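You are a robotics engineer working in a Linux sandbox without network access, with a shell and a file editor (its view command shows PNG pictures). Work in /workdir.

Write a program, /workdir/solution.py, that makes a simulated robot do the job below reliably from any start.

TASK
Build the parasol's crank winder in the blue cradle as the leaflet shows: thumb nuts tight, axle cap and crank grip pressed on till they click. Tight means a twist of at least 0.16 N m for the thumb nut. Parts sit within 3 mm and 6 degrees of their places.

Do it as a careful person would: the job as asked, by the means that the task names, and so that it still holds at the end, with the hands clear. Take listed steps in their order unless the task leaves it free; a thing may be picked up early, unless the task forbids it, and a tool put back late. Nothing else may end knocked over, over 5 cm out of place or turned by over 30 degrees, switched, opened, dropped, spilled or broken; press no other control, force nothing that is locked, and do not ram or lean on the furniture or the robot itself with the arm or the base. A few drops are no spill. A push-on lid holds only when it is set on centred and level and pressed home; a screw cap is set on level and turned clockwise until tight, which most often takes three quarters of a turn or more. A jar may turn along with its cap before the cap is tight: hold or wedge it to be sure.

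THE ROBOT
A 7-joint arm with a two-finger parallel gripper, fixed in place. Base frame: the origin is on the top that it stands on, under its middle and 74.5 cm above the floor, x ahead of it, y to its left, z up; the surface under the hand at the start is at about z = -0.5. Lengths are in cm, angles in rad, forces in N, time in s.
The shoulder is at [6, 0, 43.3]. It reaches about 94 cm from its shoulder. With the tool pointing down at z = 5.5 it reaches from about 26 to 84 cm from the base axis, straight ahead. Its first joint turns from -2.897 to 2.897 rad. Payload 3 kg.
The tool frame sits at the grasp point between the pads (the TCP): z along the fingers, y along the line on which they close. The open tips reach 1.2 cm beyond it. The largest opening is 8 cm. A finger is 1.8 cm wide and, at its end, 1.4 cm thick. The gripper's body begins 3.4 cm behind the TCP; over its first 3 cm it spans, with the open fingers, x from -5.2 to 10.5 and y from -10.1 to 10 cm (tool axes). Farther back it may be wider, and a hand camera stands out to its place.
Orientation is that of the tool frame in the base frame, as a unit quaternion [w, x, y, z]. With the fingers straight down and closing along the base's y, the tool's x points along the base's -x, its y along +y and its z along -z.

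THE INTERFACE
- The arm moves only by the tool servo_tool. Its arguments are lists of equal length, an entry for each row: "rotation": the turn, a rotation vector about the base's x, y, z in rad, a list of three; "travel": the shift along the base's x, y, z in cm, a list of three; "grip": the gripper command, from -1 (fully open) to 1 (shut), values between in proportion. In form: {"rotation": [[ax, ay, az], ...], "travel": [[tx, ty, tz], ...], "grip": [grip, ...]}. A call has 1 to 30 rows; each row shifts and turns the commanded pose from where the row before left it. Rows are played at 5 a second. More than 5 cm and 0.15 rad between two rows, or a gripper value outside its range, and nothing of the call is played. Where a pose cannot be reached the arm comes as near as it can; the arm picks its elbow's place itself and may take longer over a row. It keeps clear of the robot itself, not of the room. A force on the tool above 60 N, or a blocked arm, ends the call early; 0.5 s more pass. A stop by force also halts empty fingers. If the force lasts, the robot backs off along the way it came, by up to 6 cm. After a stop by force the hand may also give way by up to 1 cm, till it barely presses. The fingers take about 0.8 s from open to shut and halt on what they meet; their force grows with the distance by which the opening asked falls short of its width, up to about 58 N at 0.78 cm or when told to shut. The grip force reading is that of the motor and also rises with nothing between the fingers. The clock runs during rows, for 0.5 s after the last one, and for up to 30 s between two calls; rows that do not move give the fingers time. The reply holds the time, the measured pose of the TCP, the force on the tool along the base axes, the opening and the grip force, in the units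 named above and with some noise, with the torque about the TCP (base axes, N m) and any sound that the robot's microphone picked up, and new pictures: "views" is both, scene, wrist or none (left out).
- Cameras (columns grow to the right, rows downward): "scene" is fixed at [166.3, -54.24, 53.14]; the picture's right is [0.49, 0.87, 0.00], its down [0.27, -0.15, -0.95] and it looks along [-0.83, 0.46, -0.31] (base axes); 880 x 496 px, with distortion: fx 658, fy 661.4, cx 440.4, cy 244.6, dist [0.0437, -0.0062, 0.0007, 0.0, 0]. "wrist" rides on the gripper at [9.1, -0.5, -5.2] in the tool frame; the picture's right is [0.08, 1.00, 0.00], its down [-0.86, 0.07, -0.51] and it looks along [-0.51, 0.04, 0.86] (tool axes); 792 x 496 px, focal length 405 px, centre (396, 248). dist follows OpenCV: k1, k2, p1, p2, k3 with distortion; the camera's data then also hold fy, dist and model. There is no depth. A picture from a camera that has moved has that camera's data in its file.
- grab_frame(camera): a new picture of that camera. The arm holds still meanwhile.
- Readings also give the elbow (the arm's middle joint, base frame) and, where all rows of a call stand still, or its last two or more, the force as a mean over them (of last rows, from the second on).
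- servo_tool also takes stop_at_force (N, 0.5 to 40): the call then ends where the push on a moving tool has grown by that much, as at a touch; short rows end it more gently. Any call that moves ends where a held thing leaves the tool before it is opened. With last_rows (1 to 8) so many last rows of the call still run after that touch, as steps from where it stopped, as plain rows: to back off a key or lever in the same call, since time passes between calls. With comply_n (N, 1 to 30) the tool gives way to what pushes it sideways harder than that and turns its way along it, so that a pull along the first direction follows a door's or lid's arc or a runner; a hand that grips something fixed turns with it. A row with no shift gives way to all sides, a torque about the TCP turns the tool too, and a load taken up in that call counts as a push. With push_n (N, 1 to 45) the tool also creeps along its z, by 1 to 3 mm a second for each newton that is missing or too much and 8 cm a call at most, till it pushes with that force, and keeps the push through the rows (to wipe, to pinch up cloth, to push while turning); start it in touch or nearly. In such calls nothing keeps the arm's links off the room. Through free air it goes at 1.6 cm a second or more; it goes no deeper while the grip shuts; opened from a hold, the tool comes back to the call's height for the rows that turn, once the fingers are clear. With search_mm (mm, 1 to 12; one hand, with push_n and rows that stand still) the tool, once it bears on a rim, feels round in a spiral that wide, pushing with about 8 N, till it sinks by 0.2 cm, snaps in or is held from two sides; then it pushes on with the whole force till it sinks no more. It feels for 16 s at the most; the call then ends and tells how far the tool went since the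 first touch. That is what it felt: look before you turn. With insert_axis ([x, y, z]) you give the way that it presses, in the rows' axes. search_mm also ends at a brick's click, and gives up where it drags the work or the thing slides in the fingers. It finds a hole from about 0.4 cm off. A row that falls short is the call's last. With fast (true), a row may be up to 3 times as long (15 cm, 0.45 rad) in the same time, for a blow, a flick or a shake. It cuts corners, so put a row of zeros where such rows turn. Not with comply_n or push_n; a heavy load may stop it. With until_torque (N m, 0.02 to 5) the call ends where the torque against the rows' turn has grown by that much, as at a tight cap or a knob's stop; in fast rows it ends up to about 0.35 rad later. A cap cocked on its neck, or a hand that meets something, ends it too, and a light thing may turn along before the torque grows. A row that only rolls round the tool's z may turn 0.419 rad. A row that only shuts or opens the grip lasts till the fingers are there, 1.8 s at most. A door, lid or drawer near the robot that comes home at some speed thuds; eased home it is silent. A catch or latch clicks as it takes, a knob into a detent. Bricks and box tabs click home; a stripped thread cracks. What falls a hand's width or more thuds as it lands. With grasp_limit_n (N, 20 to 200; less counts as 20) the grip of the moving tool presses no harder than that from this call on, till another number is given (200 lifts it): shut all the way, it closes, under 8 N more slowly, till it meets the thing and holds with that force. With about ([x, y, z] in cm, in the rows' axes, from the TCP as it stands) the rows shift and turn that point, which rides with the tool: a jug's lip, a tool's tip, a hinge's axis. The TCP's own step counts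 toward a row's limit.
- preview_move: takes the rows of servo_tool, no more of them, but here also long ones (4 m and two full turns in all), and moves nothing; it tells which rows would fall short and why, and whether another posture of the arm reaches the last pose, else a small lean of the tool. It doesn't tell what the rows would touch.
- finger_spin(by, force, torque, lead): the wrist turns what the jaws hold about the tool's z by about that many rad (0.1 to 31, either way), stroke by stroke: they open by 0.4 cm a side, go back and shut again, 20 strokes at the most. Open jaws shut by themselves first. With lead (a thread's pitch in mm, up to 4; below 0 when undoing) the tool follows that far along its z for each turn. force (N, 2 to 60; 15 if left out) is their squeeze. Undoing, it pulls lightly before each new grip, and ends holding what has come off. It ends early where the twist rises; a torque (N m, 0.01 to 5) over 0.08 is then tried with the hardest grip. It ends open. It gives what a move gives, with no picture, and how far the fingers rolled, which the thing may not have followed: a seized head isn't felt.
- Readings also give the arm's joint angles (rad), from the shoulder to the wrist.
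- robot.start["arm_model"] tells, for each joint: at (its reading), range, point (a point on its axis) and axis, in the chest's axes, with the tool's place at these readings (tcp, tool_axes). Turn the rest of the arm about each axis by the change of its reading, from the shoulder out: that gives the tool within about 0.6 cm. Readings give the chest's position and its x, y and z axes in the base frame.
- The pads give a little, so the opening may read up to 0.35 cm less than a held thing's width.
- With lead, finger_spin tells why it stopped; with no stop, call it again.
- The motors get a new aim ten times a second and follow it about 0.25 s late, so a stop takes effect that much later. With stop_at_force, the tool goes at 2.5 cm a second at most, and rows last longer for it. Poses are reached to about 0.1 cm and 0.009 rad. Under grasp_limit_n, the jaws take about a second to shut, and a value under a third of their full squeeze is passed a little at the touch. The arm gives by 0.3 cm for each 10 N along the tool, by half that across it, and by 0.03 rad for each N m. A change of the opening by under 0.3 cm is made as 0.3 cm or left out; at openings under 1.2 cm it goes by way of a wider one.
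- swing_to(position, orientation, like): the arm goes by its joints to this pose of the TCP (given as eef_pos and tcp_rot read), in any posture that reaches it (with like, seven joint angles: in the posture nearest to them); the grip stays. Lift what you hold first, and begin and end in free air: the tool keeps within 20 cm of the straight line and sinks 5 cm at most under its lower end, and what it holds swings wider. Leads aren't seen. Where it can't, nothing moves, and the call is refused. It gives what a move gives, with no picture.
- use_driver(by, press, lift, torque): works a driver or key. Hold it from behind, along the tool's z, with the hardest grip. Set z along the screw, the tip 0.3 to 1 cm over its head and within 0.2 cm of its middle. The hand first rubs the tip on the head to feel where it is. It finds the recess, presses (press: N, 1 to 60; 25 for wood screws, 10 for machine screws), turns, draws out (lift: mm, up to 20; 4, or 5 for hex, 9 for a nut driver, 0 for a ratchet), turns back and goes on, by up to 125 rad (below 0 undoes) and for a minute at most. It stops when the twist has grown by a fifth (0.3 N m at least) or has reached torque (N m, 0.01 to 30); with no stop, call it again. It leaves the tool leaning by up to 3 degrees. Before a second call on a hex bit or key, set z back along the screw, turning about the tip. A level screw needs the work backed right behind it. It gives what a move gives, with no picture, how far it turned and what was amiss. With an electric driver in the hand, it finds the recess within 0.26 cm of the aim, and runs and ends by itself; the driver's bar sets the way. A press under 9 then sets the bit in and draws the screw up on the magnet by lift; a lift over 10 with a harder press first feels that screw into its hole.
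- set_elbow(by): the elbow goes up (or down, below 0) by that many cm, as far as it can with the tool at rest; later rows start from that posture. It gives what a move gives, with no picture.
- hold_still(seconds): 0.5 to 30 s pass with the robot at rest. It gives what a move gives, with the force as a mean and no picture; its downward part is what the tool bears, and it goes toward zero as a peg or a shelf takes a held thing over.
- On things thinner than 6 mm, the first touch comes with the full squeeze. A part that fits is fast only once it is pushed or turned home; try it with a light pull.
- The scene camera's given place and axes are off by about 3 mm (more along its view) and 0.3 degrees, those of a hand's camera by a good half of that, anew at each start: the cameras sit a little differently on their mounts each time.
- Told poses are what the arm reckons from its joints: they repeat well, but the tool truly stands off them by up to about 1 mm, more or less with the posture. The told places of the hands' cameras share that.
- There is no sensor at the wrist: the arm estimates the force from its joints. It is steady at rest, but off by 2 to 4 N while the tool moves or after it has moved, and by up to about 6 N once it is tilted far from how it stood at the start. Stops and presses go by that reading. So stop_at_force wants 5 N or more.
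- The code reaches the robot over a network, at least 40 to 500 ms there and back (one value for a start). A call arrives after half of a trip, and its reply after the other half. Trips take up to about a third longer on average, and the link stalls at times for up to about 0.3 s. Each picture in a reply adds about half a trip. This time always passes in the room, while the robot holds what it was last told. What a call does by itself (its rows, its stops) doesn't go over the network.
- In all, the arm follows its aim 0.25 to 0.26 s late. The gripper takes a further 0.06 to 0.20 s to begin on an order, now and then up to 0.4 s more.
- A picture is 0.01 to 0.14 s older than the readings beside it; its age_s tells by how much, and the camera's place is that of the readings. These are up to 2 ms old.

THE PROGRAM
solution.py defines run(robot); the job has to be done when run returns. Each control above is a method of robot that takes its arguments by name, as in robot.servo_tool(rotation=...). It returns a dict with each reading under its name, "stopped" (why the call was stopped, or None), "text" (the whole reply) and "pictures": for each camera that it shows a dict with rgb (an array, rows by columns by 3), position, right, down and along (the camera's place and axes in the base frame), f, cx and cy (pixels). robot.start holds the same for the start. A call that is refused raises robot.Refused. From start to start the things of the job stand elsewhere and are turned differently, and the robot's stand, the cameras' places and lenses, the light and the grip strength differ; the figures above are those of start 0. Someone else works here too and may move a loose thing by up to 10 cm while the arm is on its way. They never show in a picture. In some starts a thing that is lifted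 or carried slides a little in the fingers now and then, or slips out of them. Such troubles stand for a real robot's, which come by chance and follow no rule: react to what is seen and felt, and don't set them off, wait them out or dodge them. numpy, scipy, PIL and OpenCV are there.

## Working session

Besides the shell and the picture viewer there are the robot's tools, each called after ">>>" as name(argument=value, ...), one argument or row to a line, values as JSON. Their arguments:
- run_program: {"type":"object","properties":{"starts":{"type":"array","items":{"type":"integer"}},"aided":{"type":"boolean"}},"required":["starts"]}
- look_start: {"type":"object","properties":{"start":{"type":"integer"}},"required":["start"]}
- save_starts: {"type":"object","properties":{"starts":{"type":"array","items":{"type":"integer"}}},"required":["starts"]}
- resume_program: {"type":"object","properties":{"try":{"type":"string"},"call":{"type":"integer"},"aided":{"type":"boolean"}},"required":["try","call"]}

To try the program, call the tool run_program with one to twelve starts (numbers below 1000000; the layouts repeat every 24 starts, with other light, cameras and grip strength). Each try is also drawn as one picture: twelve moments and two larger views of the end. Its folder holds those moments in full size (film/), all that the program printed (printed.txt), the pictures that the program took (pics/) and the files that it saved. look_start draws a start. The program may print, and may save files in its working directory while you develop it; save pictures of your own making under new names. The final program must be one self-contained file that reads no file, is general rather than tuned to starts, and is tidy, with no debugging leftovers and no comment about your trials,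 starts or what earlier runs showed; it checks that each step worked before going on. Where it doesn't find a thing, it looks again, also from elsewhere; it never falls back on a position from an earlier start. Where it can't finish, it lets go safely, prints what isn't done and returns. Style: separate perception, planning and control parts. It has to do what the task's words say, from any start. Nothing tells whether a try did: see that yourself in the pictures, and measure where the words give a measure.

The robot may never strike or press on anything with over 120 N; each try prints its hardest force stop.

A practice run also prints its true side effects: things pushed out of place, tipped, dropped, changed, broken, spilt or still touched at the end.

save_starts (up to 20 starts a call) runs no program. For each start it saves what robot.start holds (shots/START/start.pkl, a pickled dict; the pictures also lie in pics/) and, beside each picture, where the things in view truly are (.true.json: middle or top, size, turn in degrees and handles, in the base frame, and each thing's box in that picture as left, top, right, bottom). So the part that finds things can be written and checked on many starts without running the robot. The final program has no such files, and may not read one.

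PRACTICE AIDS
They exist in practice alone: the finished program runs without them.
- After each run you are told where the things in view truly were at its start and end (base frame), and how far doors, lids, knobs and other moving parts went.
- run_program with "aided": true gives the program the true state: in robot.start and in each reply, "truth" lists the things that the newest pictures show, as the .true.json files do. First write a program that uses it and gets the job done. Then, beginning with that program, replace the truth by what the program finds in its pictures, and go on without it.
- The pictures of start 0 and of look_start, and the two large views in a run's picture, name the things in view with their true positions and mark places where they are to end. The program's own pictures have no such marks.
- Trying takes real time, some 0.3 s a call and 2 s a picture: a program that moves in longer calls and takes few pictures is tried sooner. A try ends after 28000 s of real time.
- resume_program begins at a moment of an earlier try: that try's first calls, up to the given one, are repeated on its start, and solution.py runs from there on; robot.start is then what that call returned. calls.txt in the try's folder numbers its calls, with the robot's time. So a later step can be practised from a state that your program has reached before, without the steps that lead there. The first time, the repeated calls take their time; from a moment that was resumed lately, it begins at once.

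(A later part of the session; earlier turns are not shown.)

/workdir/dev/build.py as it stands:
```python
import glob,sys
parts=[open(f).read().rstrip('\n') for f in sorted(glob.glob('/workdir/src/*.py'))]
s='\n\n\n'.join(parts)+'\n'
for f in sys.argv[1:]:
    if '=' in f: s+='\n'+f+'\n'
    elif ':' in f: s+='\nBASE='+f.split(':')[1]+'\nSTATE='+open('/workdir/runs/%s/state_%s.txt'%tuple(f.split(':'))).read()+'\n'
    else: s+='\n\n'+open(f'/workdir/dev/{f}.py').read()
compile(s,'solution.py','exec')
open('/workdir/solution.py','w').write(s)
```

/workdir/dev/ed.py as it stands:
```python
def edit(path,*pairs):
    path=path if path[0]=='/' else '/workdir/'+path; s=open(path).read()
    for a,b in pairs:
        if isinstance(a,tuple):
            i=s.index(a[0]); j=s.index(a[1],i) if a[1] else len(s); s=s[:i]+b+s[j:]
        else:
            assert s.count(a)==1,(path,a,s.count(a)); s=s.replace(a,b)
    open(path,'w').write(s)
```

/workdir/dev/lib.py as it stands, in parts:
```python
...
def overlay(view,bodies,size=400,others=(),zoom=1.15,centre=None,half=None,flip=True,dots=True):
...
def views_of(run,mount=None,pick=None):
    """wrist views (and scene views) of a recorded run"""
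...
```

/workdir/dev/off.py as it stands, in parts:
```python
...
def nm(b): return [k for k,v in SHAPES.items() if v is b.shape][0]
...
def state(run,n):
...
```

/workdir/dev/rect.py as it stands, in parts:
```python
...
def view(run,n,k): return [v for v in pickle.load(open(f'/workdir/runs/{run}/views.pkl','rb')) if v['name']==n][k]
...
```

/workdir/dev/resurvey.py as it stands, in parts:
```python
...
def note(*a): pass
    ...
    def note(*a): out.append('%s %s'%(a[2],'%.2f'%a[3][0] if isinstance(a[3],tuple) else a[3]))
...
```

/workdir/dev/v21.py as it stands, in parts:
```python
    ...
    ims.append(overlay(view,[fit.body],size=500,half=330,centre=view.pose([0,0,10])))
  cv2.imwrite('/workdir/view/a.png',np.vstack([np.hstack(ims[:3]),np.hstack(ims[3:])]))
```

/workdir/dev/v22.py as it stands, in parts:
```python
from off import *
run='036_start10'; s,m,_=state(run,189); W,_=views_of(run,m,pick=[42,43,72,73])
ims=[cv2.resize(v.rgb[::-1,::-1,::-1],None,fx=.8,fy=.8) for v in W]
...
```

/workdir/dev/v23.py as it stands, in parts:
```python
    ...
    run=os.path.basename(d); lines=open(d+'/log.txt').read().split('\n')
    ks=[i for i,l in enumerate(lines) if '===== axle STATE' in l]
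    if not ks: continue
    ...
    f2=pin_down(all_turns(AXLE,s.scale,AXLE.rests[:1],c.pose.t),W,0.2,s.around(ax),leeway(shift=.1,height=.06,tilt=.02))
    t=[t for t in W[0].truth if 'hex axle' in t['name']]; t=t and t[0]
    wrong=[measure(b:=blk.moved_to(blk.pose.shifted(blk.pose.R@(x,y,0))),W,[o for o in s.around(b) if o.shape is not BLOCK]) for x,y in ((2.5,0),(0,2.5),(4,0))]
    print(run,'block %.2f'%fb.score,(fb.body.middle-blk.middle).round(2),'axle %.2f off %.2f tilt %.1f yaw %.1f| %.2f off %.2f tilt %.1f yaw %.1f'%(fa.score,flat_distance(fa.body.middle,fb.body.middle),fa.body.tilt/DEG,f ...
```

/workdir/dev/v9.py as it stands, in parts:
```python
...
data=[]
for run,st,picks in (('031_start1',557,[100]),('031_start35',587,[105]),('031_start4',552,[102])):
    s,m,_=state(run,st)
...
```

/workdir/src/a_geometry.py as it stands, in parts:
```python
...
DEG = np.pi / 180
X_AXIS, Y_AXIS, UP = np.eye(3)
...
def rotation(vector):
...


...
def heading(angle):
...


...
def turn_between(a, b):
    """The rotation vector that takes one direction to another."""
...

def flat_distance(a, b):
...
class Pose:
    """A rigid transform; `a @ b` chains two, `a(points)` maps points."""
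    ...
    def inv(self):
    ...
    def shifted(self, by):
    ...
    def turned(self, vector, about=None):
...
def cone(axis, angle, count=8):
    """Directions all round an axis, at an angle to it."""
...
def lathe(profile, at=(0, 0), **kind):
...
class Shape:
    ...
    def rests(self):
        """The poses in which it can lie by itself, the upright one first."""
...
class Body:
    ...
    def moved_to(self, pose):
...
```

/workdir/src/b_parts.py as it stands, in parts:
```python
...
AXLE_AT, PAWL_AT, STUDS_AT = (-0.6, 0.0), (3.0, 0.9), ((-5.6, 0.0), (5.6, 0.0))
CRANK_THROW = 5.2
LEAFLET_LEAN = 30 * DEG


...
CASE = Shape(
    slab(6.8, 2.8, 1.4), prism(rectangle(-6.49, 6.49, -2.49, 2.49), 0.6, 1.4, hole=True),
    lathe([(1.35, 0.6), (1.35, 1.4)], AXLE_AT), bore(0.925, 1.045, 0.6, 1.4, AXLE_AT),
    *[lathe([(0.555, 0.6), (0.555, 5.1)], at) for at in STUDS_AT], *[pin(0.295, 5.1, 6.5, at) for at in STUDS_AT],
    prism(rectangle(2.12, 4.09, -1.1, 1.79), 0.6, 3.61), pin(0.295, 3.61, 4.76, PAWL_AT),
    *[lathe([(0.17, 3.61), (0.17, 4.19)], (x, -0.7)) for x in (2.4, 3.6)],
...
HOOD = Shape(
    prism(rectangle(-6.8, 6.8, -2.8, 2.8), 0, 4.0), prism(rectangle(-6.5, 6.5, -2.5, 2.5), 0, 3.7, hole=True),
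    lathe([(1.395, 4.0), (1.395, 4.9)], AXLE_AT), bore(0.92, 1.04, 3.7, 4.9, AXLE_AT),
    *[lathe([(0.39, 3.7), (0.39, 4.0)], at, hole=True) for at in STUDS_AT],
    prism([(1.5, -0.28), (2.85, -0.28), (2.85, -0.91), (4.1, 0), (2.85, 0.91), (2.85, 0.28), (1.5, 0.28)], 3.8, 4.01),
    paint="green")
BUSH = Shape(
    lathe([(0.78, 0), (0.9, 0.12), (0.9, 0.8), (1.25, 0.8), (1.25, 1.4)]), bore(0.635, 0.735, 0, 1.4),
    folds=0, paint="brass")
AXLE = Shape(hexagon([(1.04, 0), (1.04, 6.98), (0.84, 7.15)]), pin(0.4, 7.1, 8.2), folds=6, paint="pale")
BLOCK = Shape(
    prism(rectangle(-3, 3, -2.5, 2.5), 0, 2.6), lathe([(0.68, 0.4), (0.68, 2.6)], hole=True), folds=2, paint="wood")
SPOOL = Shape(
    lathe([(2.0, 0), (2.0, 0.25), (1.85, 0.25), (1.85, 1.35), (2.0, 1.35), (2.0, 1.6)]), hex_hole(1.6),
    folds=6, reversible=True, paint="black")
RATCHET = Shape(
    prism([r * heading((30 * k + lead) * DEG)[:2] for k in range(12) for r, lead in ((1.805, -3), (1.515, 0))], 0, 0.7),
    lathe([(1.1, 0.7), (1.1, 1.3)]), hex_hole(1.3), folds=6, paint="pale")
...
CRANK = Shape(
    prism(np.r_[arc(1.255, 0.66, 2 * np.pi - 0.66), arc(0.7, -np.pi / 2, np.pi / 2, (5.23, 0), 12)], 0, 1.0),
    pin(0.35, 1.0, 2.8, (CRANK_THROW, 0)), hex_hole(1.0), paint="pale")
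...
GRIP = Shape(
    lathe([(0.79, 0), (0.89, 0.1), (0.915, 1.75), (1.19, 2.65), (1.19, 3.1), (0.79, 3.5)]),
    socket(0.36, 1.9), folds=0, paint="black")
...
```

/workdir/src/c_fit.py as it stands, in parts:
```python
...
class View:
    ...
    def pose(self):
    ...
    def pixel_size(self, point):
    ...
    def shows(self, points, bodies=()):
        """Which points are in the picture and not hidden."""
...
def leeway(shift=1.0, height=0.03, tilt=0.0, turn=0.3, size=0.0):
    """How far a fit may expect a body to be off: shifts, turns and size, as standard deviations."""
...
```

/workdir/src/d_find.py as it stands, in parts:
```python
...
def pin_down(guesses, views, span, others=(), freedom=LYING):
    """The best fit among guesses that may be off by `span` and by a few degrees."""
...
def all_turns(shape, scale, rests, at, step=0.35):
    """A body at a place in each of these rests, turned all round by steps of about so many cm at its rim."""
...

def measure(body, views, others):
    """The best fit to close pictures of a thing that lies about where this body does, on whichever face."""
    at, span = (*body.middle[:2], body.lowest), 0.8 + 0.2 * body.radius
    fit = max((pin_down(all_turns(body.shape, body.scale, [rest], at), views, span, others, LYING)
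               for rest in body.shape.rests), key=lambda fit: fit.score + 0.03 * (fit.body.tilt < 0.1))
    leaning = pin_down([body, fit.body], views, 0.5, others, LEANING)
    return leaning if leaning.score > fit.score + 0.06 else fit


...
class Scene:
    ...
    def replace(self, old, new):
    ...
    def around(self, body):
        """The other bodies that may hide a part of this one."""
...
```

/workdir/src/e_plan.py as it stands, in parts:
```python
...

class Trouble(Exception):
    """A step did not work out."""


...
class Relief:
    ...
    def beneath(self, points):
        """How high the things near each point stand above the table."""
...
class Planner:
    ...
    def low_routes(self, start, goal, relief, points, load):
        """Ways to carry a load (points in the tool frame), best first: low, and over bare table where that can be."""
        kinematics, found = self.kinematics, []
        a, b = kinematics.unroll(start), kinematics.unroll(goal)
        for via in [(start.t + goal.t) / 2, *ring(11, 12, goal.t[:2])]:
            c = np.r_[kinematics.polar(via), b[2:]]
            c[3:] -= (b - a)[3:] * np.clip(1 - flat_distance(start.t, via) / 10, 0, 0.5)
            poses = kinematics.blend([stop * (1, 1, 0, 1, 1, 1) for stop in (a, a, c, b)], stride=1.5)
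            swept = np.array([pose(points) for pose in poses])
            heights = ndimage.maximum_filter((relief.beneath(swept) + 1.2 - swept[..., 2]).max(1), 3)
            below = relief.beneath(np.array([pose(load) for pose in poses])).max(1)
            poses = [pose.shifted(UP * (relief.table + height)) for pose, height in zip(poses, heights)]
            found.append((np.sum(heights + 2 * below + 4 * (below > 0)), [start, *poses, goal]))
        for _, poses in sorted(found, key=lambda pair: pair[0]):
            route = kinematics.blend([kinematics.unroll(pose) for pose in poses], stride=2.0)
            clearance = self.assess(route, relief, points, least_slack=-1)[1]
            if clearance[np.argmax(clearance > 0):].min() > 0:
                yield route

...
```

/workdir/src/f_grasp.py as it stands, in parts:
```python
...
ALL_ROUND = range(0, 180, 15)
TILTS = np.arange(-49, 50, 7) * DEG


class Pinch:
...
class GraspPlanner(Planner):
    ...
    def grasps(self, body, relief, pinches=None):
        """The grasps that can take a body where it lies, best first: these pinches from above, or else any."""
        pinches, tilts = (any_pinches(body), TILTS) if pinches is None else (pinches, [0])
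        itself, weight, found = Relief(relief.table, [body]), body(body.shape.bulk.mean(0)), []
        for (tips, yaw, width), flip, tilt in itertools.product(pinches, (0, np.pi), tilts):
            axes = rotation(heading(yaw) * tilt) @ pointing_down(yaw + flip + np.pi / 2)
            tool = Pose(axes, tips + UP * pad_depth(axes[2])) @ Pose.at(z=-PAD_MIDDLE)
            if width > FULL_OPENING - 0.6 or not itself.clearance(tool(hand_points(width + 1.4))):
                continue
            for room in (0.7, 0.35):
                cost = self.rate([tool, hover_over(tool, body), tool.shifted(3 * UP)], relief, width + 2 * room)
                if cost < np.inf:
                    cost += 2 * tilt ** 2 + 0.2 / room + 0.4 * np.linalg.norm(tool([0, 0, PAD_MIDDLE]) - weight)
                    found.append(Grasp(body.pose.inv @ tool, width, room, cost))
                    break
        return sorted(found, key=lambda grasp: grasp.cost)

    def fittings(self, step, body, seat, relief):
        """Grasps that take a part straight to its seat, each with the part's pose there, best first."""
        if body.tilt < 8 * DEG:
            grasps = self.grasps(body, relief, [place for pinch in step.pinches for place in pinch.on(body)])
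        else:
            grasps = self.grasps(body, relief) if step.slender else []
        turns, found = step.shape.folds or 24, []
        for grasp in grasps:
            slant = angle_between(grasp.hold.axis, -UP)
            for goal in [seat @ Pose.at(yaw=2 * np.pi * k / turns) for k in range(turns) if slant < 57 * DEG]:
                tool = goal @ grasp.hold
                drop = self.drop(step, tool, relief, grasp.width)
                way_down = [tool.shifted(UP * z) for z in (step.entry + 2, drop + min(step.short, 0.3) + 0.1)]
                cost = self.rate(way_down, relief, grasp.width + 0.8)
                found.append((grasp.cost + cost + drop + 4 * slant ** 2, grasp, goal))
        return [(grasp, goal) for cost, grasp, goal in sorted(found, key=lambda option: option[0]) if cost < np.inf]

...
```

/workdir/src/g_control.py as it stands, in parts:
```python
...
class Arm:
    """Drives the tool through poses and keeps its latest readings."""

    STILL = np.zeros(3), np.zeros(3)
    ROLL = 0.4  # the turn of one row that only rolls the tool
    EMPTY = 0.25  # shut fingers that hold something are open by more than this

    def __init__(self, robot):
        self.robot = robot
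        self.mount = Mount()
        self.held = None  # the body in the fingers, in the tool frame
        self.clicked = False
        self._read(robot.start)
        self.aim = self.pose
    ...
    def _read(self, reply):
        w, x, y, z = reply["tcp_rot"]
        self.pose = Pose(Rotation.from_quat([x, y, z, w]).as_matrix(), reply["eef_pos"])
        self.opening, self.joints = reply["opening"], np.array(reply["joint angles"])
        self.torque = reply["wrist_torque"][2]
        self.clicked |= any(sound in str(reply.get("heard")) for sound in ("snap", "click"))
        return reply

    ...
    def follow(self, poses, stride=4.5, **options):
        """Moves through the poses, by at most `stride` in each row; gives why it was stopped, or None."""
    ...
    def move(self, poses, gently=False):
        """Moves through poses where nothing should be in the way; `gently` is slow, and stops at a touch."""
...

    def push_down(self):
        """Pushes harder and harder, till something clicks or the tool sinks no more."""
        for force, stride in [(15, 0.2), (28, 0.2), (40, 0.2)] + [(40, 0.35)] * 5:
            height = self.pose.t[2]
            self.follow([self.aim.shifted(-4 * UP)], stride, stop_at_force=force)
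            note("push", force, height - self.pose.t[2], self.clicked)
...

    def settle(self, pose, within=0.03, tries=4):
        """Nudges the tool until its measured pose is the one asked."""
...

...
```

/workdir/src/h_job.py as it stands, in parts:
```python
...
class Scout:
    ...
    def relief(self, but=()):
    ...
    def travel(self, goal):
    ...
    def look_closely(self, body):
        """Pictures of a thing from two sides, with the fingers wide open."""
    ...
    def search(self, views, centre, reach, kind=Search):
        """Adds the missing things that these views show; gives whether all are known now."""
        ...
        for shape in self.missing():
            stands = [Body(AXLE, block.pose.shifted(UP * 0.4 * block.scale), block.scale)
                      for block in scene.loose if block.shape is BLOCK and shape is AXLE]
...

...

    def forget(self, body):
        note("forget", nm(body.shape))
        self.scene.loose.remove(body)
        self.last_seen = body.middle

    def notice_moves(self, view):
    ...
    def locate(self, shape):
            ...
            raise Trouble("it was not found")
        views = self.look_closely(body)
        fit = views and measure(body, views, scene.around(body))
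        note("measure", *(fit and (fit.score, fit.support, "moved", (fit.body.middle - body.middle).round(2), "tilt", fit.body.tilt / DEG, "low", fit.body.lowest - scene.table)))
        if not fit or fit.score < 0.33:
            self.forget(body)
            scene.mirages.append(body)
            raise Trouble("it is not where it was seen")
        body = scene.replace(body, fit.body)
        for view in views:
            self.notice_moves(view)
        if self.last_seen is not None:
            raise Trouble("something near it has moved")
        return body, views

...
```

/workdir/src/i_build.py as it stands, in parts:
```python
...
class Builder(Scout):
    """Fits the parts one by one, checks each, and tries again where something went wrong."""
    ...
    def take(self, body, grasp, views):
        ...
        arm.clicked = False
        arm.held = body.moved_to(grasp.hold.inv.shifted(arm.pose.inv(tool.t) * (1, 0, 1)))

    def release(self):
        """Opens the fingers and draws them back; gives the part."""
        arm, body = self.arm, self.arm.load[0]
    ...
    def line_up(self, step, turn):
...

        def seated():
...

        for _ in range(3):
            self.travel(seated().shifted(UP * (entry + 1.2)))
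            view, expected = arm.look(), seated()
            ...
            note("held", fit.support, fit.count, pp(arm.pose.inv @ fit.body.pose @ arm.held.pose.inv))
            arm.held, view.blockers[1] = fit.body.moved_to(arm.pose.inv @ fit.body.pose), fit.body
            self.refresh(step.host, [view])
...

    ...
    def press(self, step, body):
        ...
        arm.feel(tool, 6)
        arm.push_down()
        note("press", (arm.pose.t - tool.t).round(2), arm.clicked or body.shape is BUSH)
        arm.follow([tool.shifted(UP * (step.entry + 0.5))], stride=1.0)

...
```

```bash
cd /workdir/dev && cat > v24.py <<'E'
from off import *
import re,glob,os
for run in ['036_start14','036_start8','036_start12']:
  lines=open(f'/workdir/runs/{run}/log.txt').read().split('\n')
  for name,shape in (('case',CASE),('hood',HOOD),('crank arm',CRANK),('spool',SPOOL),('crank grip',GRIP),('ratchet wheel',RATCHET)):
    k=[i for i,l in enumerate(lines) if f'===== {name} STATE' in l][0]
    n=int(lines[k].split()[-1]); l=[l for l in lines[k:] if '] measure' in l][0]; p=int(re.search(r' p(\d+)\]',l).group(1))
    s,m,_=state(run,n); W,_=views_of(run,m,pick=[p-1,p])
    b=[b for b in s.loose if b.shape is shape][0]; oth=s.around(b); t0=time.time()
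    f=measure(b,W,oth); t0=time.time()-t0
    wrong=[measure(b.moved_to(b.pose.shifted(rotation(UP*b.pose.yaw)@(x,y,0)*(1.5+b.radius*.8))),W,oth) for x,y in ((.5,0),(-.5,0),(.7,0),(-.9,0),(0,.5),(0,.8))]
    print(run,name,'%.2f %.1fs'%(f.score,t0),'wrong',' '.join('%.2f@%.1f'%(g.score,flat_distance(g.body.middle,f.body.middle)) for g in wrong),flush=True)
E
python3 v24.py
```

```text
036_start14 case 0.62 5.3s wrong 0.32@1.2 0.37@1.3 0.29@2.9 0.23@4.6 0.25@1.6 0.13@6.5
036_start14 hood 0.63 3.5s wrong 0.63@0.0 0.43@1.3 0.27@2.5 0.27@4.2 0.63@0.0 0.11@5.9
036_start14 crank arm 0.43 1.6s wrong 0.43@0.0 0.43@0.0 0.16@1.9 0.19@4.9 0.22@0.4 0.19@2.3
036_start14 spool 0.63 2.3s wrong 0.63@0.0 0.64@0.0 0.63@0.0 0.54@0.0 0.63@0.0 0.61@0.0
036_start14 crank grip 0.70 0.8s wrong 0.70@0.0 0.70@0.0 0.25@0.1 0.07@1.2 0.70@0.0 0.17@1.3
036_start14 ratchet wheel 0.44 0.9s wrong 0.44@0.0 0.44@0.0 0.45@0.0 0.10@4.5 0.44@0.0 0.43@0.0
036_start8 case 0.70 5.9s wrong 0.70@0.0 0.70@0.0 0.31@1.4 0.31@3.4 0.70@0.0 0.25@4.5
036_start8 hood 0.65 3.3s wrong 0.66@0.0 0.42@1.2 0.24@3.3 0.23@4.7 0.65@0.0 0.12@5.6
036_start8 crank arm 0.46 1.7s wrong 0.46@0.0 0.45@0.0 0.23@6.2 0.17@4.7 0.23@0.3 0.12@2.6
036_start8 spool 0.48 2.3s wrong 0.52@0.0 0.47@0.0 0.33@0.1 0.06@1.5 0.46@0.0 0.11@1.3
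036_start8 crank grip 0.60 0.7s wrong 0.59@0.0 0.60@0.0 0.60@0.0 0.06@1.5 0.59@0.0 0.18@2.6
036_start8 ratchet wheel 0.58 1.0s wrong 0.58@0.0 0.58@0.0 0.43@0.0 0.13@1.7 0.58@0.0 0.08@1.0
036_start12 case 0.71 4.6s wrong 0.71@0.0 0.44@1.3 0.35@2.1 0.28@5.1 0.71@0.0 0.16@3.5
036_start12 hood 0.78 3.2s wrong 0.39@1.0 0.51@1.3 0.31@3.1 0.28@4.3 0.16@2.1 0.11@6.1
036_start12 crank arm 0.61 1.4s wrong 0.61@0.0 0.61@0.0 0.56@0.0 0.28@5.0 0.61@0.0 0.23@1.6
036_start12 spool 0.74 2.3s wrong 0.74@0.0 0.75@0.0 0.42@0.1 0.10@3.7 0.74@0.0 0.20@0.5
036_start12 crank grip 0.63 0.8s wrong 0.63@0.0 0.63@0.0 0.63@0.0 0.06@2.5 0.63@0.0 0.21@2.8
036_start12 ratchet wheel 0.62 0.9s wrong 0.62@0.0 0.62@0.0 0.61@0.0 0.15@0.5 0.62@0.0 0.62@0.0
```

```bash
cd /workdir/dev && grep -n "def cone" -A5 ../src/a_geometry.py && python3 - <<'E'
from ed import edit
edit('src/d_find.py',
('''def measure(body, views, others):''','''def measure(body, views, others, rounds=3):'''),
('''    return leaning if leaning.score > fit.score + 0.06 else fit
''','''    fit = leaning if leaning.score > fit.score + 0.06 else fit
    if rounds > 1 and flat_distance(fit.body.middle, body.middle) > 0.7 * span:
        return max(fit, measure(fit.body, views, others, rounds - 1), key=lambda fit: fit.score)
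    return fit


def measure_axle(block, views, others):
    """The best fit of the axle in its block, where it may lean to any side."""
    guesses = [axle.moved_to(axle.pose.turned(turn_between(UP, way), about=axle(AXLE_PIVOT)))
               for axle in all_turns(AXLE, block.scale, AXLE.rests[:1], block(BLOCK_FLOOR))
               for way in [UP, *cone(UP, 9 * DEG, 24)]]
    return pin_down(guesses, views, 0.2, others, leeway(shift=0.1, height=0.06, tilt=0.02))
'''))
edit('src/b_parts.py',
('CRANK_THROW = 5.2\n','CRANK_THROW = 5.2\nBLOCK_FLOOR, AXLE_PIVOT = 0.4 * UP, 1.1 * UP  # where the axle stands in its block, and what it leans about there\n'))
edit('src/h_job.py',
('block.pose.shifted(UP * 0.4 * block.scale)','block.pose.shifted(BLOCK_FLOOR * block.scale)'),
(('        views = self.look_closely(body)\n        fit = views and measure','        body = scene.replace(body, fit.body)\n        for view'),
'''        views = self.look_closely(body)
        block = next((b for b in scene.loose if b.shape is BLOCK and flat_distance(b.middle, body.middle) < 1), None)
        if views and block and shape is AXLE:
            block = scene.replace(block, measure(block, views, scene.around(block)).body)
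            fit, least, doubted = measure_axle(block, views, scene.around(body)), 0.22, [block, body]
        else:
            fit, least, doubted = views and measure(body, views, scene.around(body)), 0.33, [body]
        note("measure", *(fit and (fit.score, fit.support, "moved", (fit.body.middle - body.middle).round(2), "tilt", fit.body.tilt / DEG, "low", fit.body.lowest - scene.table)))
        if not fit or fit.score < least:
            self.forget(*doubted)
            scene.mirages.append(body)
            raise Trouble("it is not where it was seen")
'''),
('''    def forget(self, body):
        note("forget", nm(body.shape))
        self.scene.loose.remove(body)
        self.last_seen = body.middle
''','''    def forget(self, *bodies):
        for body in bodies:
            note("forget", nm(body.shape))
            self.scene.loose.remove(body)
            self.last_seen = body.middle
'''))
E
cat > v25.py <<'E'
from off import *
import re,glob,os
for run in ['036_start10','036_start14','031_start1','036_start8']:
    lines=open(f'/workdir/runs/{run}/log.txt').read().split('\n')
    ks=[i for i,l in enumerate(lines) if '===== axle STATE' in l]
    n=int(lines[ks[0]].split()[-1]); l=[l for l in lines[ks[0]:] if '] measure' in l][0]; p=int(re.search(r' p(\d+)\]',l).group(1))
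    s,m,_=state(run,n); W,_=views_of(run,m,pick=[p-1,p])
    blk=[b for b in s.loose if b.shape is BLOCK][0]; ax=[b for b in s.loose if b.shape is AXLE][0]
    fb=measure(blk,W,s.around(blk)); s.replace(blk,fb.body); t0=time.time(); fa=measure_axle(fb.body,W,s.around(ax))
    t=[t for t in W[0].truth if 'hex axle' in t['name']][0]
    print(run,'%.2f tilt %.1f yaw %.1f'%(fa.score,fa.body.tilt/DEG,fa.body.pose.yaw/DEG%60),fa.body.middle,t,time.time()-t0)
    if run=='036_start10': cv2.imwrite('/workdir/view/a.png',np.hstack([overlay(v,[fa.body,fb.body],size=500) for v in W]))
    else:
      W,_=views_of(run,m,pick=range(p+30,p+90)); W=sorted([v for v in W if v.shows(ax(AXLE.bulk),v.blockers).all()],key=lambda v:v.pixel_size(ax.middle))[:4]
      for k in (0,2):
        if W[k:]: print('  absent',measure_axle(fb.body,W[k:k+2],[fb.body]).score,[round(v.pixel_size(ax.middle)*405) for v in W[k:k+2]])
E
python3 v25.py
```

```text
105:def cone(axis, angle, count=8):
106-    """Directions all round an axis, at an angle to it."""
107-    return np.c_[ring(np.sin(angle), count), np.full(count, np.cos(angle))] @ rotation(turn_between(UP, axis)).T
108-
109-
110-def rectangle(x0, x1, y0, y1):
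036_start10 0.29 tilt 8.9 yaw 36.9 [66.637 38.273  5.759] {'name': 'hex axle', 'centre': [66.9, 38.2, 4.0], 'size': [1.0, 1.2, 8.1], 'yaw': 97.0, 'tilt': 9, 'foot_top_z': [-0.1, 8.2]} 1.2781908512115479
036_start14 0.30 tilt 0.2 yaw 7.4 [ 44.96  -51.459   4.761] {'name': 'hex axle', 'centre': [45.0, -51.4, 4.6], 'size': [1.1, 1.3, 8.7], 'yaw': -53.0, 'tilt': 0, 'foot_top_z': [0.3, 8.9]} 1.2055072784423828
  absent 0.33592524166516474 [16, 23]
  absent 0.07752464007629128 [23, 24]
031_start1 0.36 tilt 0.1 yaw 30.7 [35.695 -7.106  4.802] {'name': 'hex axle', 'centre': [35.7, -7.1, 4.7], 'size': [1.1, 1.3, 8.8], 'yaw': -90.0, 'tilt': 0, 'foot_top_z': [0.3, 9.1]} 1.3481287956237793
  absent 0.05251335793404881 [26, 28]
036_start8 0.39 tilt 0.3 yaw 3.6 [43.122 10.556  4.371] {'name': 'hex axle', 'centre': [43.0, 10.6, 4.2], 'size': [1.0, 1.2, 8.2], 'yaw': 3.0, 'tilt': 0, 'foot_top_z': [0.1, 8.4]} 1.1741151809692383
  absent 0.06631414714167654 [19, 22]
```

View /workdir/view/a.png

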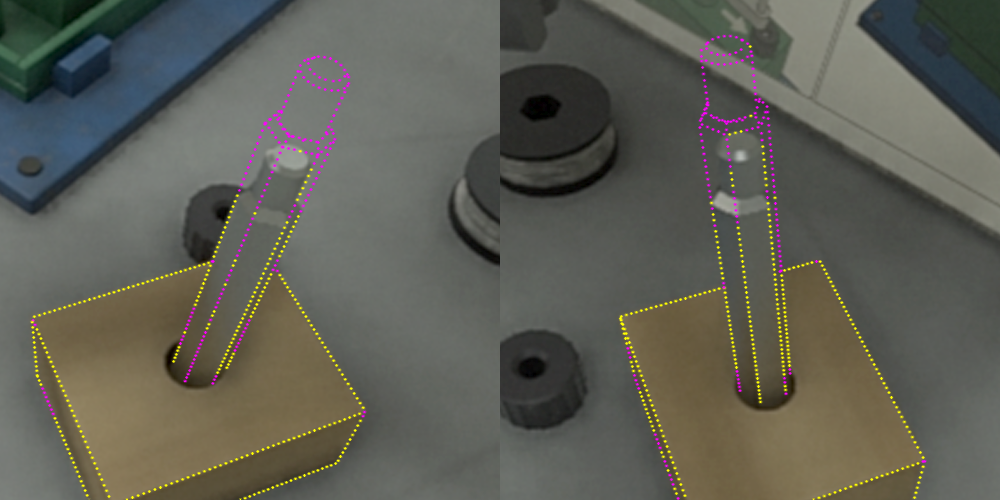

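```bash
cd /workdir/dev && sed -n 150,225p ../src/a_geometry.py && python3 - <<'E'
from ed import edit
edit('src/b_parts.py',
('''lathe([(0.68, 0.4), (0.68, 2.6)], hole=True), folds=2, paint="wood")''','''lathe([(0.68, 0.4), (0.68, 2.6)], hole=True),
    folds=2, reversible=True, paint="wood")'''))
edit('src/f_grasp.py',
('''        """The grasps that can take a body where it lies, best first: these pinches from above, or else any."""
''','''        """The grasps that can take a body where it lies, best first: these pinches along its axis, or else any."""
        lean = rotation(turn_between(UP, body.pose.axis if pinches else UP))
'''),
('axes = rotation(heading(yaw) * tilt) @ pointing_down','axes = lean @ rotation(heading(yaw) * tilt) @ pointing_down'),
('if body.tilt < 8 * DEG:','if body.tilt < UPRIGHT:'),
('TILTS = np.arange(-49, 50, 7) * DEG\n','TILTS = np.arange(-49, 50, 7) * DEG\nUPRIGHT = 14 * DEG\n'))
edit('src/e_plan.py',
('''            heights = ndimage.maximum_filter((relief.beneath(swept) + 1.2 - swept[..., 2]).max(1), 3)
            below = relief.beneath(np.array([pose(load) for pose in poses])).max(1)
''','''            carried = np.array([pose(load) for pose in poses])
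            below = relief.beneath(carried).max(1)
            heights = np.maximum((relief.beneath(swept) - swept[..., 2]).max(1),
                                 below + SLIDE * (below > 0) - carried[..., 2].min(1))
            heights = ndimage.maximum_filter(heights + 1.2, 3)
'''),
('''class Trouble(Exception):''','''SLIDE = 1.0  # extra room under a carried part, which may slide down in the fingers


class Trouble(Exception):'''),
('''======


SLIDE''','''======

SLIDE'''))
edit('src/i_build.py',
('''        arm.held = body.moved_to(grasp.hold.inv.shifted(arm.pose.inv(tool.t) * (1, 0, 1)))
''','''        arm.held = body.moved_to(grasp.hold.inv.shifted(arm.pose.inv(tool.t) * (1, 0, 1)))
        if body.shape is AXLE and 2 * DEG < body.tilt < UPRIGHT:  # it would bind in its block
            arm.move([tool.turned(turn_between(body.pose.axis, UP), about=body(AXLE_PIVOT))], gently=True)
'''),
('self.travel(seated().shifted(UP * (entry + 1.2)))','self.travel(seated().shifted(UP * (entry + SLIDE + 0.8)))'),
('''            arm.held, view.blockers[1] =''','''            if fit.support < 0.2:
                break
            arm.held, view.blockers[1] ='''),
('''        arm.push_down()
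''','''        arm.push_down(tool.t[2] if body.shape is BUSH else -np.inf)
'''))
edit('src/g_control.py',
('''    EMPTY = 0.25''','''    GIVE = np.array([0.015, 0.015, 0.03])  # cm for each N, with the tool pointing down
    EMPTY = 0.25'''),
('''        self.torque = reply["wrist_torque"][2]
''','''        self.force, self.torque = np.array(reply["contact_force"]), reply["wrist_torque"][2]
'''),
(('    def push_down(self):','    def settle('),'''    def push_down(self, home):
        """Pushes slowly, harder and harder, till something clicks or the tool sinks no more.

        At the height `home` a light push is enough to tell that.
        """
        rest, push = self.force, np.zeros(3)
        for _ in range(14):
            height = self.pose.t[2]
            stopped = self.follow([self.aim.shifted(self.GIVE * np.maximum(push - 53 * UP, -11))], 0.06)
            push = self.force - rest
            note("push", push[2], height - self.pose.t[2], push[:2], self.clicked)
            firm = push[2] > (18 if self.pose.t[2] < home + 0.05 else 48)
            if stopped or self.clicked or (firm and self.pose.t[2] > height - 0.03):
                break

'''))
E
python3 v25.py | head -1; grep -n "STATE" ../runs/036_start12/log.txt | head -8;  grep -n "STATE" ../runs/036_start5/log.txt | sed -n 2,12p
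```

```text
    return Solid([(np.array(outline, float), z) for z in (z0, z1)], **kind)


class Shape:
    """The drawing of a thing: its edges, for matching to pictures, and its volume, for hiding."""

    def __init__(self, *solids, folds=1, reversible=False, paint=None, cell=0.05):
        self.solids = solids
        self.paint = paint
        self.folds = folds  # how often it looks the same in one turn about z; 0 for round things
        self.reversible = reversible  # whether it is the same upside down
        self.cell = cell
        self.edges = np.concatenate([solid.edges() for solid in solids])
        self.sharp = np.einsum("ij,ij->i", self.edges[:, 2], self.edges[:, 3]) < np.cos(25 * DEG)
        self.low, self.high = self.edges[:, 0].min(0), self.edges[:, 0].max(0)
        self.middle = (self.low + self.high) / 2
        self.radius = np.linalg.norm(self.high - self.low) / 2

    @cached_property
    def voxels(self):
        nx, ny, nz = np.ceil((self.high - self.low) / self.cell).astype(int)
        grid = np.zeros((nz, ny, nx), np.uint8)
        for solid in self.solids:
            for k in range(nz):
                outline = solid.outline_at(self.low[2] + (k + 0.5) * self.cell)
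                if outline is not None:
                    corners = np.round(((outline - self.low[:2]) / self.cell - 0.5) * 16)
                    cv2.fillPoly(grid[k], [corners.astype(np.int32)], int(not solid.hole), shift=4)
        return ndimage.binary_erosion(grid.transpose(2, 1, 0))

    @cached_property
    def bulk(self):
        """A few hundred points spread through the volume."""
        cells = np.argwhere(self.voxels)
        return self.low + (cells[::len(cells) // 400 + 1] + 0.5) * self.cell

    @cached_property
    def skin(self):
        """Points all over the surface."""
        solid = np.pad(self.voxels, 1)
        return self.low + (np.argwhere(ndimage.binary_dilation(solid) & ~solid) - 0.5) * self.cell

    def lying_on(self, downs, apart):
        """Poses on a table, the middle over the origin, with each distinct one of these directions pointing down."""
        poses, marks = [], []
        for down in downs[np.argsort(downs[:, 2])]:
            x, y, z = down
            mark = np.hypot(x, y) * heading(self.folds * np.arctan2(y, x)) + z * UP
            if z * self.reversible < 0.1 and all(angle_between(mark, other) > apart for other in marks):
                turn = rotation(turn_between(down, -UP))
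                poses.append(Pose(turn, [*(-turn @ self.middle)[:2], (self.edges[:, 0] @ down).max()]))
                marks.append(mark)
        return poses

    @cached_property
    def rests(self):
        """The poses in which it can lie by itself, the upright one first."""
        hull = ConvexHull(self.edges[:, 0] - self.bulk.mean(0))
        stable = [plane[:3] for plane in hull.equations
                  if (hull.points @ cone(plane[:3], 5 * DEG, 180).T).max(0).min() > -plane[3] - 0.005]
        return self.lying_on(np.array(stable), 12 * DEG)

    @cached_property
    def leanings(self):
        """Poses leaning every which way."""
        z = np.linspace(-1, 1, 500)
        downs = np.array([np.sqrt(1 - z[k] ** 2) * heading(2.4 * k) + z[k] * UP for k in range(len(z))])
        return self.lying_on(downs, (18 if self.folds else 9) * DEG)

    def contour(self, eye, spacing):
        """Samples (edge numbers, shares along them) of the edges that face an eye."""
        start, end = self.edges[:, 0], self.edges[:, 1]
        sight = unit(eye - (start + end) / 2)
        facing = np.einsum("ikj,ij->ik", self.edges[:, 2:], sight) > 0
        shown = np.flatnonzero(np.where(self.sharp, facing.any(1), facing[:, 0] != facing[:, 1]))
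        lengths = np.linalg.norm(np.cross((end - start)[shown], sight[shown]), axis=1) + 1e-9
036_start10 0.43 tilt 8.8 yaw 36.7 [66.882 38.182  4.054] {'name': 'hex axle', 'centre': [66.9, 38.2, 4.0], 'size': [1.0, 1.2, 8.1], 'yaw': 97.0, 'tilt': 9, 'foot_top_z': [-0.1, 8.2]} 1.2459044456481934
17:[24 p20] ===== case STATE 62
22:[38 p23] ===== case STATE 85
31:[59 p29] ===== lower bush STATE 121
35:[61 p31] ===== lower bush STATE 127
52:[97 p40] ===== axle STATE 184
61:[116 p46] ===== spool STATE 217
72:[138 p53] ===== ratchet wheel STATE 255
81:[157 p59] ===== pawl STATE 288
22:[42 p25] ===== case STATE 93
31:[67 p31] ===== lower bush STATE 133
46:[96 p37] ===== axle STATE 177
55:[116 p43] ===== spool STATE 211
64:[136 p49] ===== ratchet wheel STATE 245
73:[154 p55] ===== pawl STATE 277
78:[164 p58] ===== pawl STATE 296
84:[176 p64] ===== pawl STATE 323
94:[204 p73] ===== hood STATE 371
109:[237 p78] ===== hood STATE 416
125:[269 p83] ===== hood STATE 461
```

```bash
cd /workdir && cat > dev/t_press.py <<'E'
_press=Builder.press
def _many(self,step,body):
    _press(self,step,body)
    _pd=Arm.push_down; Arm.push_down=lambda s,h:_pd(s,-np.inf)
    for k in range(8): _press(self,step,body)
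    raise SystemExit
Builder.press=_many
E
python3 dev/build.py 036_start12:127 TRIES=8 dbg t_press rec
```

```text
(no output)
```

>>> resume_program(
  try="036_start12",
  call=127,
  aided=true,
)

```text
start 12: the program ran to its end; ended at 558 s after 190 calls; force stops 2, the hardest at 73 N; side effects: none; picture: runs/037_start12/film.png
truly, at the start (base frame, cm): green winder case middle [79.9, -36.3, 2.6], turned 55.0 degrees; brass bush middle [38.3, -5.3, -0.2], turned 132.0 degrees; hex axle middle [62.9, -29.2, 3.9], turned 109.0 degrees; cord spool middle [49.1, -7.6, -0.1], turned 19.0 degrees; ratchet wheel middle [46.0, -37.1, -0.2], turned -81.0 degrees; red pawl middle [64.1, -19.2, -0.4], turned -59.0 degrees; green hood middle [29.2, 7.5, 1.7], turned 163.0 degrees; brass bush middle [62.4, -12.4, -0.2], turned 179.0 degrees; crank arm middle [66.1, -50.8, 0.6], turned 59.0 degrees; thumb nut middle [36.7, -10.1, -0.2], turned 3.0 degrees; thumb nut middle [28.5, -15.4, -0.2], turned -34.0 degrees; red axle cap middle [22.6, -24.8, -0.1], turned -108.0 degrees; crank grip middle [56.3, -11.8, 0.2], turned 58.0 degrees; leaflet middle [66.5, 2.5, 11.8], turned -33.0 degrees; wooden axle block middle [62.9, -29.2, 0.5], turned -35.0 degrees
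truly, at the end (base frame, cm): green winder case middle [49.8, -19.9, 3.4], turned -42.0 degrees; brass bush middle [49.3, -19.4, 1.3], turned -171.0 degrees; hex axle middle [62.9, -29.2, 3.9], turned 109.0 degrees; cord spool middle [49.1, -7.6, -0.1], turned 19.0 degrees; ratchet wheel middle [46.0, -37.1, -0.2], turned -81.0 degrees; red pawl middle [64.1, -19.2, -0.4], turned -59.0 degrees; green hood middle [29.2, 7.5, 1.7], turned 163.0 degrees; brass bush middle [62.4, -12.4, -0.2], turned 179.0 degrees; crank arm middle [66.1, -50.8, 0.6], turned 59.0 degrees; thumb nut middle [36.7, -10.1, -0.2], turned 3.0 degrees; thumb nut middle [28.5, -15.4, -0.2], turned -34.0 degrees; red axle cap middle [22.6, -24.8, -0.1], turned -108.0 degrees; crank grip middle [56.3, -11.8, 0.2], turned 58.0 degrees; wooden axle block middle [62.9, -29.2, 0.5], turned -35.0 degrees; leaflet middle [66.5, 2.5, 11.8], turned -33.0 degrees
SystemExit
real 317 cpu 6 pics 8
```

```bash
cd /workdir && dev/lg | cut -c1-100 | head -60
```

```text
[0 p1] ===== survey []
[0 p1] ===== lower bush STATE 128
[4 p4] search Search BUSH .68 [42.99 -2.65 -.86] r[-.1 . -3.2]
[6 p6] measure .78 .78 moved [-.04 .03 -.] tilt .02 low .04
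[6 p6] direct [. -. 2.23] r[-68.9 166.3 .] tilt .02 [49.34 -19.42 .62] r[. . 62.8]
[11 p7] closed 2.55 want 2.70 [-.04 -.1 -.03] r[.2 .2 .]
[14 p8] held .79 275 [.06 .02 -.02] r[.1 -.2 .2]
[14 p8] host CASE .55 1976 [.01 -.04 -.02] r[. . -.1]
[20 p8] lowered [-.04 .02 .75] drop .00 False
[30 p8] push 8.20 .00 [-2.3 .7] False
[31 p8] push 15.30 .03 [-3.6 -.1] False
[32 p8] push 25.50 .00 [-6.1 2.3] False
[33 p8] push 32.80 .01 [-7.7 1.6] False
[34 p8] push 30.10 .42 [-2.8 .2] False
[35 p8] push 35.50 .11 [-2.5 2.4] False
[36 p8] push 42.00 .10 [-3.5 1.6] False
[37 p8] push 49.30 .01 [-4.3 1.2] False
[37 p8] press [.04 -.02 -.06] True
[47 p8] push 5.40 .04 [-1.2 .3] False
[48 p8] push 15.80 .00 [-4.7 1.8] False
[49 p8] push 23.70 .00 [-5.6 4.] False
[50 p8] push 31.00 .01 [-6.8 3.7] False
[51 p8] push 40.20 .00 [-6.8 1.6] False
[52 p8] push 46.80 .00 [-5.9 2.] False
[53 p8] push 50.50 .00 [-3.8 2.1] False
[53 p8] press [.02 .02 -.02] True
[63 p8] push 8.60 .06 [-2.8 1.5] False
[64 p8] push 15.70 .00 [-4.4 .9] False
[65 p8] push 23.40 .00 [-5.1 3.4] False
[66 p8] push 33.40 .01 [-7.4 3.2] False
[67 p8] push 40.20 .00 [-8.3 2.3] False
[68 p8] push 47.00 .00 [-7.5 2.9] False
[69 p8] push 50.30 .00 [-4.3 1.] False
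[69 p8] press [.02 -.02 -.03] True
[79 p8] push 9.20 .03 [-2.8 1.1] False
[80 p8] push 16.00 .00 [-3.6 .5] False
[81 p8] push 23.60 .01 [-5. 3.2] False
[82 p8] push 33.40 .00 [-7. 3.1] False
[83 p8] push 40.80 .01 [-8.1 2.3] False
[84 p8] push 47.60 .00 [-7.2 3.1] False
[85 p8] push 51.40 .00 [-5.1 3.4] False
[85 p8] press [.02 -.04 -.05] True
[94 p8] push 7.50 .06 [-2.8 1.1] False
[95 p8] push 15.80 .00 [-5.8 2.3] False
[96 p8] push 22.80 .01 [-5.2 3.1] False
[97 p8] push 32.60 .00 [-7.1 2.9] False
[98 p8] push 40.00 .01 [-8.2 2.2] False
[99 p8] push 46.70 .01 [-7.3 3.2] False
[100 p8] push 51.10 .00 [-7.2 2.1] False
[100 p8] press [-.03 .03 -.05] True
[110 p8] push 8.20 .05 [-2.6 .9] False
[111 p8] push 15.20 .02 [-2.4 1.5] False
[112 p8] push 23.20 .01 [-5.1 2.5] False
[113 p8] push 33.10 .00 [-7.3 2.3] False
[114 p8] push 39.90 .01 [-6.8 3.3] False
[115 p8] push 47.20 .00 [-8.3 2.7] False
[116 p8] push 50.30 .00 [-4.8 1.3] False
[116 p8] press [.01 -.02 -.07] True
[126 p8] push 8.50 .08 [-2.5 .9] False
[127 p8] push 15.50 .00 [-3.5 .3] False
```

```bash
cd /workdir && grep "passed its limit" -B3 -A1 runs/037_start12/calls_log.txt | sed 's/stops so far/\n     &/' | cut -c1-200;  dev/lg | cut -c1-100 | sed -n 60,90p; grep -h "passed its limit" runs/0[0-3]*/calls_log.txt | sed 's/stops so far.*stopped/ /;s/(the readings.*//;s/the force on the tool passed its limit//' | cut -c1-190
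```

```text
67 servo_ 382.4 [-0.11, 0.05, -0.33]  -> [49.35, -19.47, 3.29] F [-8.8, 2.4, 41.6] Tz 0.05 op 1.78 0.1
68 servo_ 384.6 [-0.12, 0.03, -0.33]  -> [49.35, -19.47, 3.29] F [-8.0, 3.0, 48.4] Tz 0.03 op 1.78 0.0
69 servo_ 386.3 [-0.11, 0.04, -0.18]  -> [49.35, -19.47, 3.29] F [-4.8, 1.1, 51.7] Tz 0.02 op 1.78 0.1
70 servo_ 387.7 [0.53, -0.21, 3.46]  -> [49.09, -19.35, 3.28] F [-2.2, 0.8, 7.3] Tz -0.06 op 1.82 0.1 
     stops so far: 1, the hardest at 73 N stopped in row 3: the force on the tool passed its limit at 73 N (the readings are from after the stop); the commanded pose is now the measured one
71 servo_ 390.0 [0.0, -0.0, 2.0] {'stop_at_force': 14} -> [49.34, -19.42, 5.34] F [-1.4, 1.0, -0.4] Tz 0.01 op 1.82 0.0 
     stops so far: 1, the hardest at 73 N
--
83 servo_ 410.5 [-0.1, 0.05, -0.33]  -> [49.34, -19.49, 3.27] F [-9.3, 2.7, 39.9] Tz 0.09 op 1.82 0.5 
     stops so far: 1, the hardest at 73 N
84 servo_ 412.7 [-0.12, 0.03, -0.33]  -> [49.34, -19.49, 3.27] F [-8.4, 3.5, 46.7] Tz 0.05 op 1.82 0.2 
     stops so far: 1, the hardest at 73 N
85 servo_ 414.4 [-0.11, 0.05, -0.16]  -> [49.35, -19.49, 3.27] F [-6.3, 3.8, 50.5] Tz 0.04 op 1.82 0.1 
     stops so far: 1, the hardest at 73 N
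86 servo_ 415.8 [0.51, -0.2, 3.44]  -> [49.28, -19.45, 3.29] F [-0.9, 0.6, 0.6] Tz -0.02 op 1.82 0.0 
     stops so far: 2, the hardest at 73 N stopped in row 3: the force on the tool passed its limit at 60 N (the readings are from after the stop); the commanded pose is now the measured one
87 servo_ 419.3 [0.0, 0.0, 4.0] {'stop_at_force': 14} -> [49.36, -19.45, 7.28] F [-1.5, 0.0, -0.4] Tz -0.13 op 1.82 0.2 
     stops so far: 2, the hardest at 73 N
[127 p8] push 15.50 .00 [-3.5 .3] False
[128 p8] push 23.00 .00 [-4.6 2.8] False
[129 p8] push 33.20 .01 [-6.8 2.7] False
[130 p8] push 40.00 .00 [-7.2 1.9] False
[131 p8] push 46.70 .00 [-6. 2.7] False
[132 p8] push 50.90 .00 [-4.3 3.] False
[132 p8] press [.05 -.04 -.04] True
[141 p8] push 8.20 .05 [-2.6 1.] False
[142 p8] push 15.60 .00 [-3.2 3.4] False
[143 p8] push 22.90 .00 [-4.5 2.9] False
[144 p8] push 32.70 .01 [-6.5 2.8] False
[145 p8] push 38.50 .00 [-3.7 1.7] False
[146 p8] push 46.40 .00 [-6.5 3.] False
[147 p8] push 51.10 .00 [-6.2 1.9] False
[147 p8] press [.06 .01 -.05] True
[157 p8] push 8.40 .04 [-1.9 1.] False
[158 p8] push 15.60 -.01 [-1. 1.9] False
[159 p8] push 23.90 .01 [-3.8 3.3] False
[160 p8] push 33.60 .00 [-5.5 2.9] False
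[161 p8] push 40.70 .00 [-6.3 2.2] False
[162 p8] push 48.00 .01 [-7.2 2.] False
[163 p8] push 51.90 .00 [-5.7 2.7] False
[163 p8] press [.17 -.04 -.05] True
Traceback (most recent call last):
 File "solution.py", line 2215, in run
 try: _run(REC)
 ~~~~^^^^^
 File "solution.py", line 2149, in run
 builder.build()
 ~~~~~~~~~~~~~^^
 File "solution.py", line 2136, in build
8 servo_ 31.2 [18.79, 6.86, 10.0]  -> [51.64, 16.69, 13.9] F [0.3, -0.6, 0.8] Tz -0.09 op 7.99 0.0   in row 11:  at 103 N 
10 servo_ 37.9 [24.42, 8.92, 10.0]  -> [51.81, 16.56, 13.89] F [-0.4, -1.6, 1.6] Tz -0.1 op 7.99 0.0   in row 13:  at 106 N 
13 servo_ 52.1 [18.79, 6.86, 10.0]  -> [51.25, 16.4, 13.78] F [0.8, -0.5, 0.8] Tz -0.2 op 7.99 0.0   in row 11:  at 123 N 
15 servo_ 59.0 [24.42, 8.92, 10.0]  -> [51.14, 16.37, 13.78] F [-0.7, 0.0, 0.9] Tz -0.05 op 7.99 0.1   in row 13:  at 134 N 
18 servo_ 70.5 [18.79, 6.86, 10.0]  -> [50.09, 16.1, 13.99] F [-1.8, -1.3, 1.5] Tz -0.18 op 7.99 0.1   in row 11:  at 67 N 
20 servo_ 77.9 [24.42, 8.92, 10.0]  -> [50.12, 16.06, 13.97] F [-0.9, -2.8, 0.3] Tz -0.17 op 7.99 0.0   in row 13:  at 92 N 
22 servo_ 84.8 [28.18, 10.29, 10.0]  -> [50.0, 16.07, 13.95] F [0.4, -0.2, -0.1] Tz -0.11 op 7.99 0.0   in row 15:  at 83 N 
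28 servo_ 659.5 [-0.27, 0.54, -2.42] {'stop_at_force': 10} -> [25.74, -13.91, 1.02] F [2.1, 0.0, 1.7] Tz 0.01 op 3.74 0.1   in row 2:  at 60 N 
74 servo_ 203.6 [0.0, 0.0, -4.0] {'stop_at_force': 40} -> [18.3, -46.51, 3.35] F [-1.2, -1.7, 2.8] Tz -0.07 op 1.77 0.0   in row 11:  at 60 N 
37 servo_ 144.2 [0.0, 0.0, -2.03] {'stop_at_force': 10} -> [47.17, 22.34, 1.46] F [-0.5, 0.5, -0.5] Tz 0.0 op 5.95 55.9   in row 11:  at 60 N 
111 servo_ 298.5 [0.0, 0.0, -4.0] {'stop_at_force': 40} -> [50.94, 27.01, 3.81] F [1.5, 0.7, -1.6] Tz 0.02 op 1.73 0.1   in row 8:  at 60 N 
276 servo_ 972.1 [0.0, 0.0, 0.0] {'push_n': 10, 'search_mm': 3, 'insert_axis': [0, 0, -1]} -> [51.15, 14.27, 7.71] F [-0.27, 1.34, 9.12] Tz 0.0 op 2.01 41.8 the tool went since the first tou
383 servo_ 1293.3 [0.0, 0.0, -1.67] {'stop_at_force': 25} -> [52.11, 14.89, 7.69] F [0.5, 1.8, 1.2] Tz -0.07 op 2.01 42.3   in row 7:  at 648 N 
92 servo_ 321.8 [0.0, 0.0, -4.0] {'stop_at_force': 40} -> [49.39, -19.38, 3.29] F [-3.1, 3.5, 15.1] Tz -0.1 op 1.85 0.1   in row 6:  at 152 N 
70 servo_ 234.4 [0.0, 0.0, -4.0] {'stop_at_force': 40} -> [29.29, -46.45, 4.08] F [-0.9, 0.7, 3.2] Tz -0.04 op 1.81 0.1   in row 3:  at 65 N 
352 servo_ 1127.3 [0.0, 0.0, -4.0] {'stop_at_force': 28} -> [29.18, -46.61, 9.27] F [-0.9, -0.1, 2.4] Tz -0.07 op 1.76 0.0   in row 6:  at 60 N 
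354 servo_ 1132.0 [0.0, 0.0, -4.0] {'stop_at_force': 40} -> [29.37, -46.8, 9.26] F [-0.3, 0.1, 6.7] Tz 0.04 op 1.76 0.0   in row 6:  at 76 N 
70 servo_ 387.7 [0.53, -0.21, 3.46]  -> [49.09, -19.35, 3.28] F [-2.2, 0.8, 7.3] Tz -0.06 op 1.82 0.1   in row 3:  at 73 N 
86 servo_ 415.8 [0.51, -0.2, 3.44]  -> [49.28, -19.45, 3.29] F [-0.9, 0.6, 0.6] Tz -0.02 op 1.82 0.0   in row 3:  at 60 N 
```

```bash
cd /workdir/dev && python3 - <<'E'
from ed import edit
edit('src/g_control.py',
('''        """Pushes slowly, harder and harder, till something clicks or the tool sinks no more.

        At the height `home` a light push is enough to tell that.
        """
        rest, push = self.force, np.zeros(3)
''','''        """Pushes straight down, harder and harder, till something clicks or the tool sinks no more; then eases off.

        At the height `home`, a light push is enough to tell that it sinks no more.
        """
        start, rest, push = self.aim, self.force, np.zeros(3)
'''),
('''height - 0.03):
                break
''','''height - 0.03):
                break
        self.follow([Pose(start.R, [*start.t[:2], self.pose.t[2] + 0.1])], 0.15)
'''))
E
cd ..; sed -i 's/range(8)/range(14)/' dev/t_press.py; python3 dev/build.py 036_start12:127 TRIES=8 dbg t_press rec
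```

```text
(no output)
```

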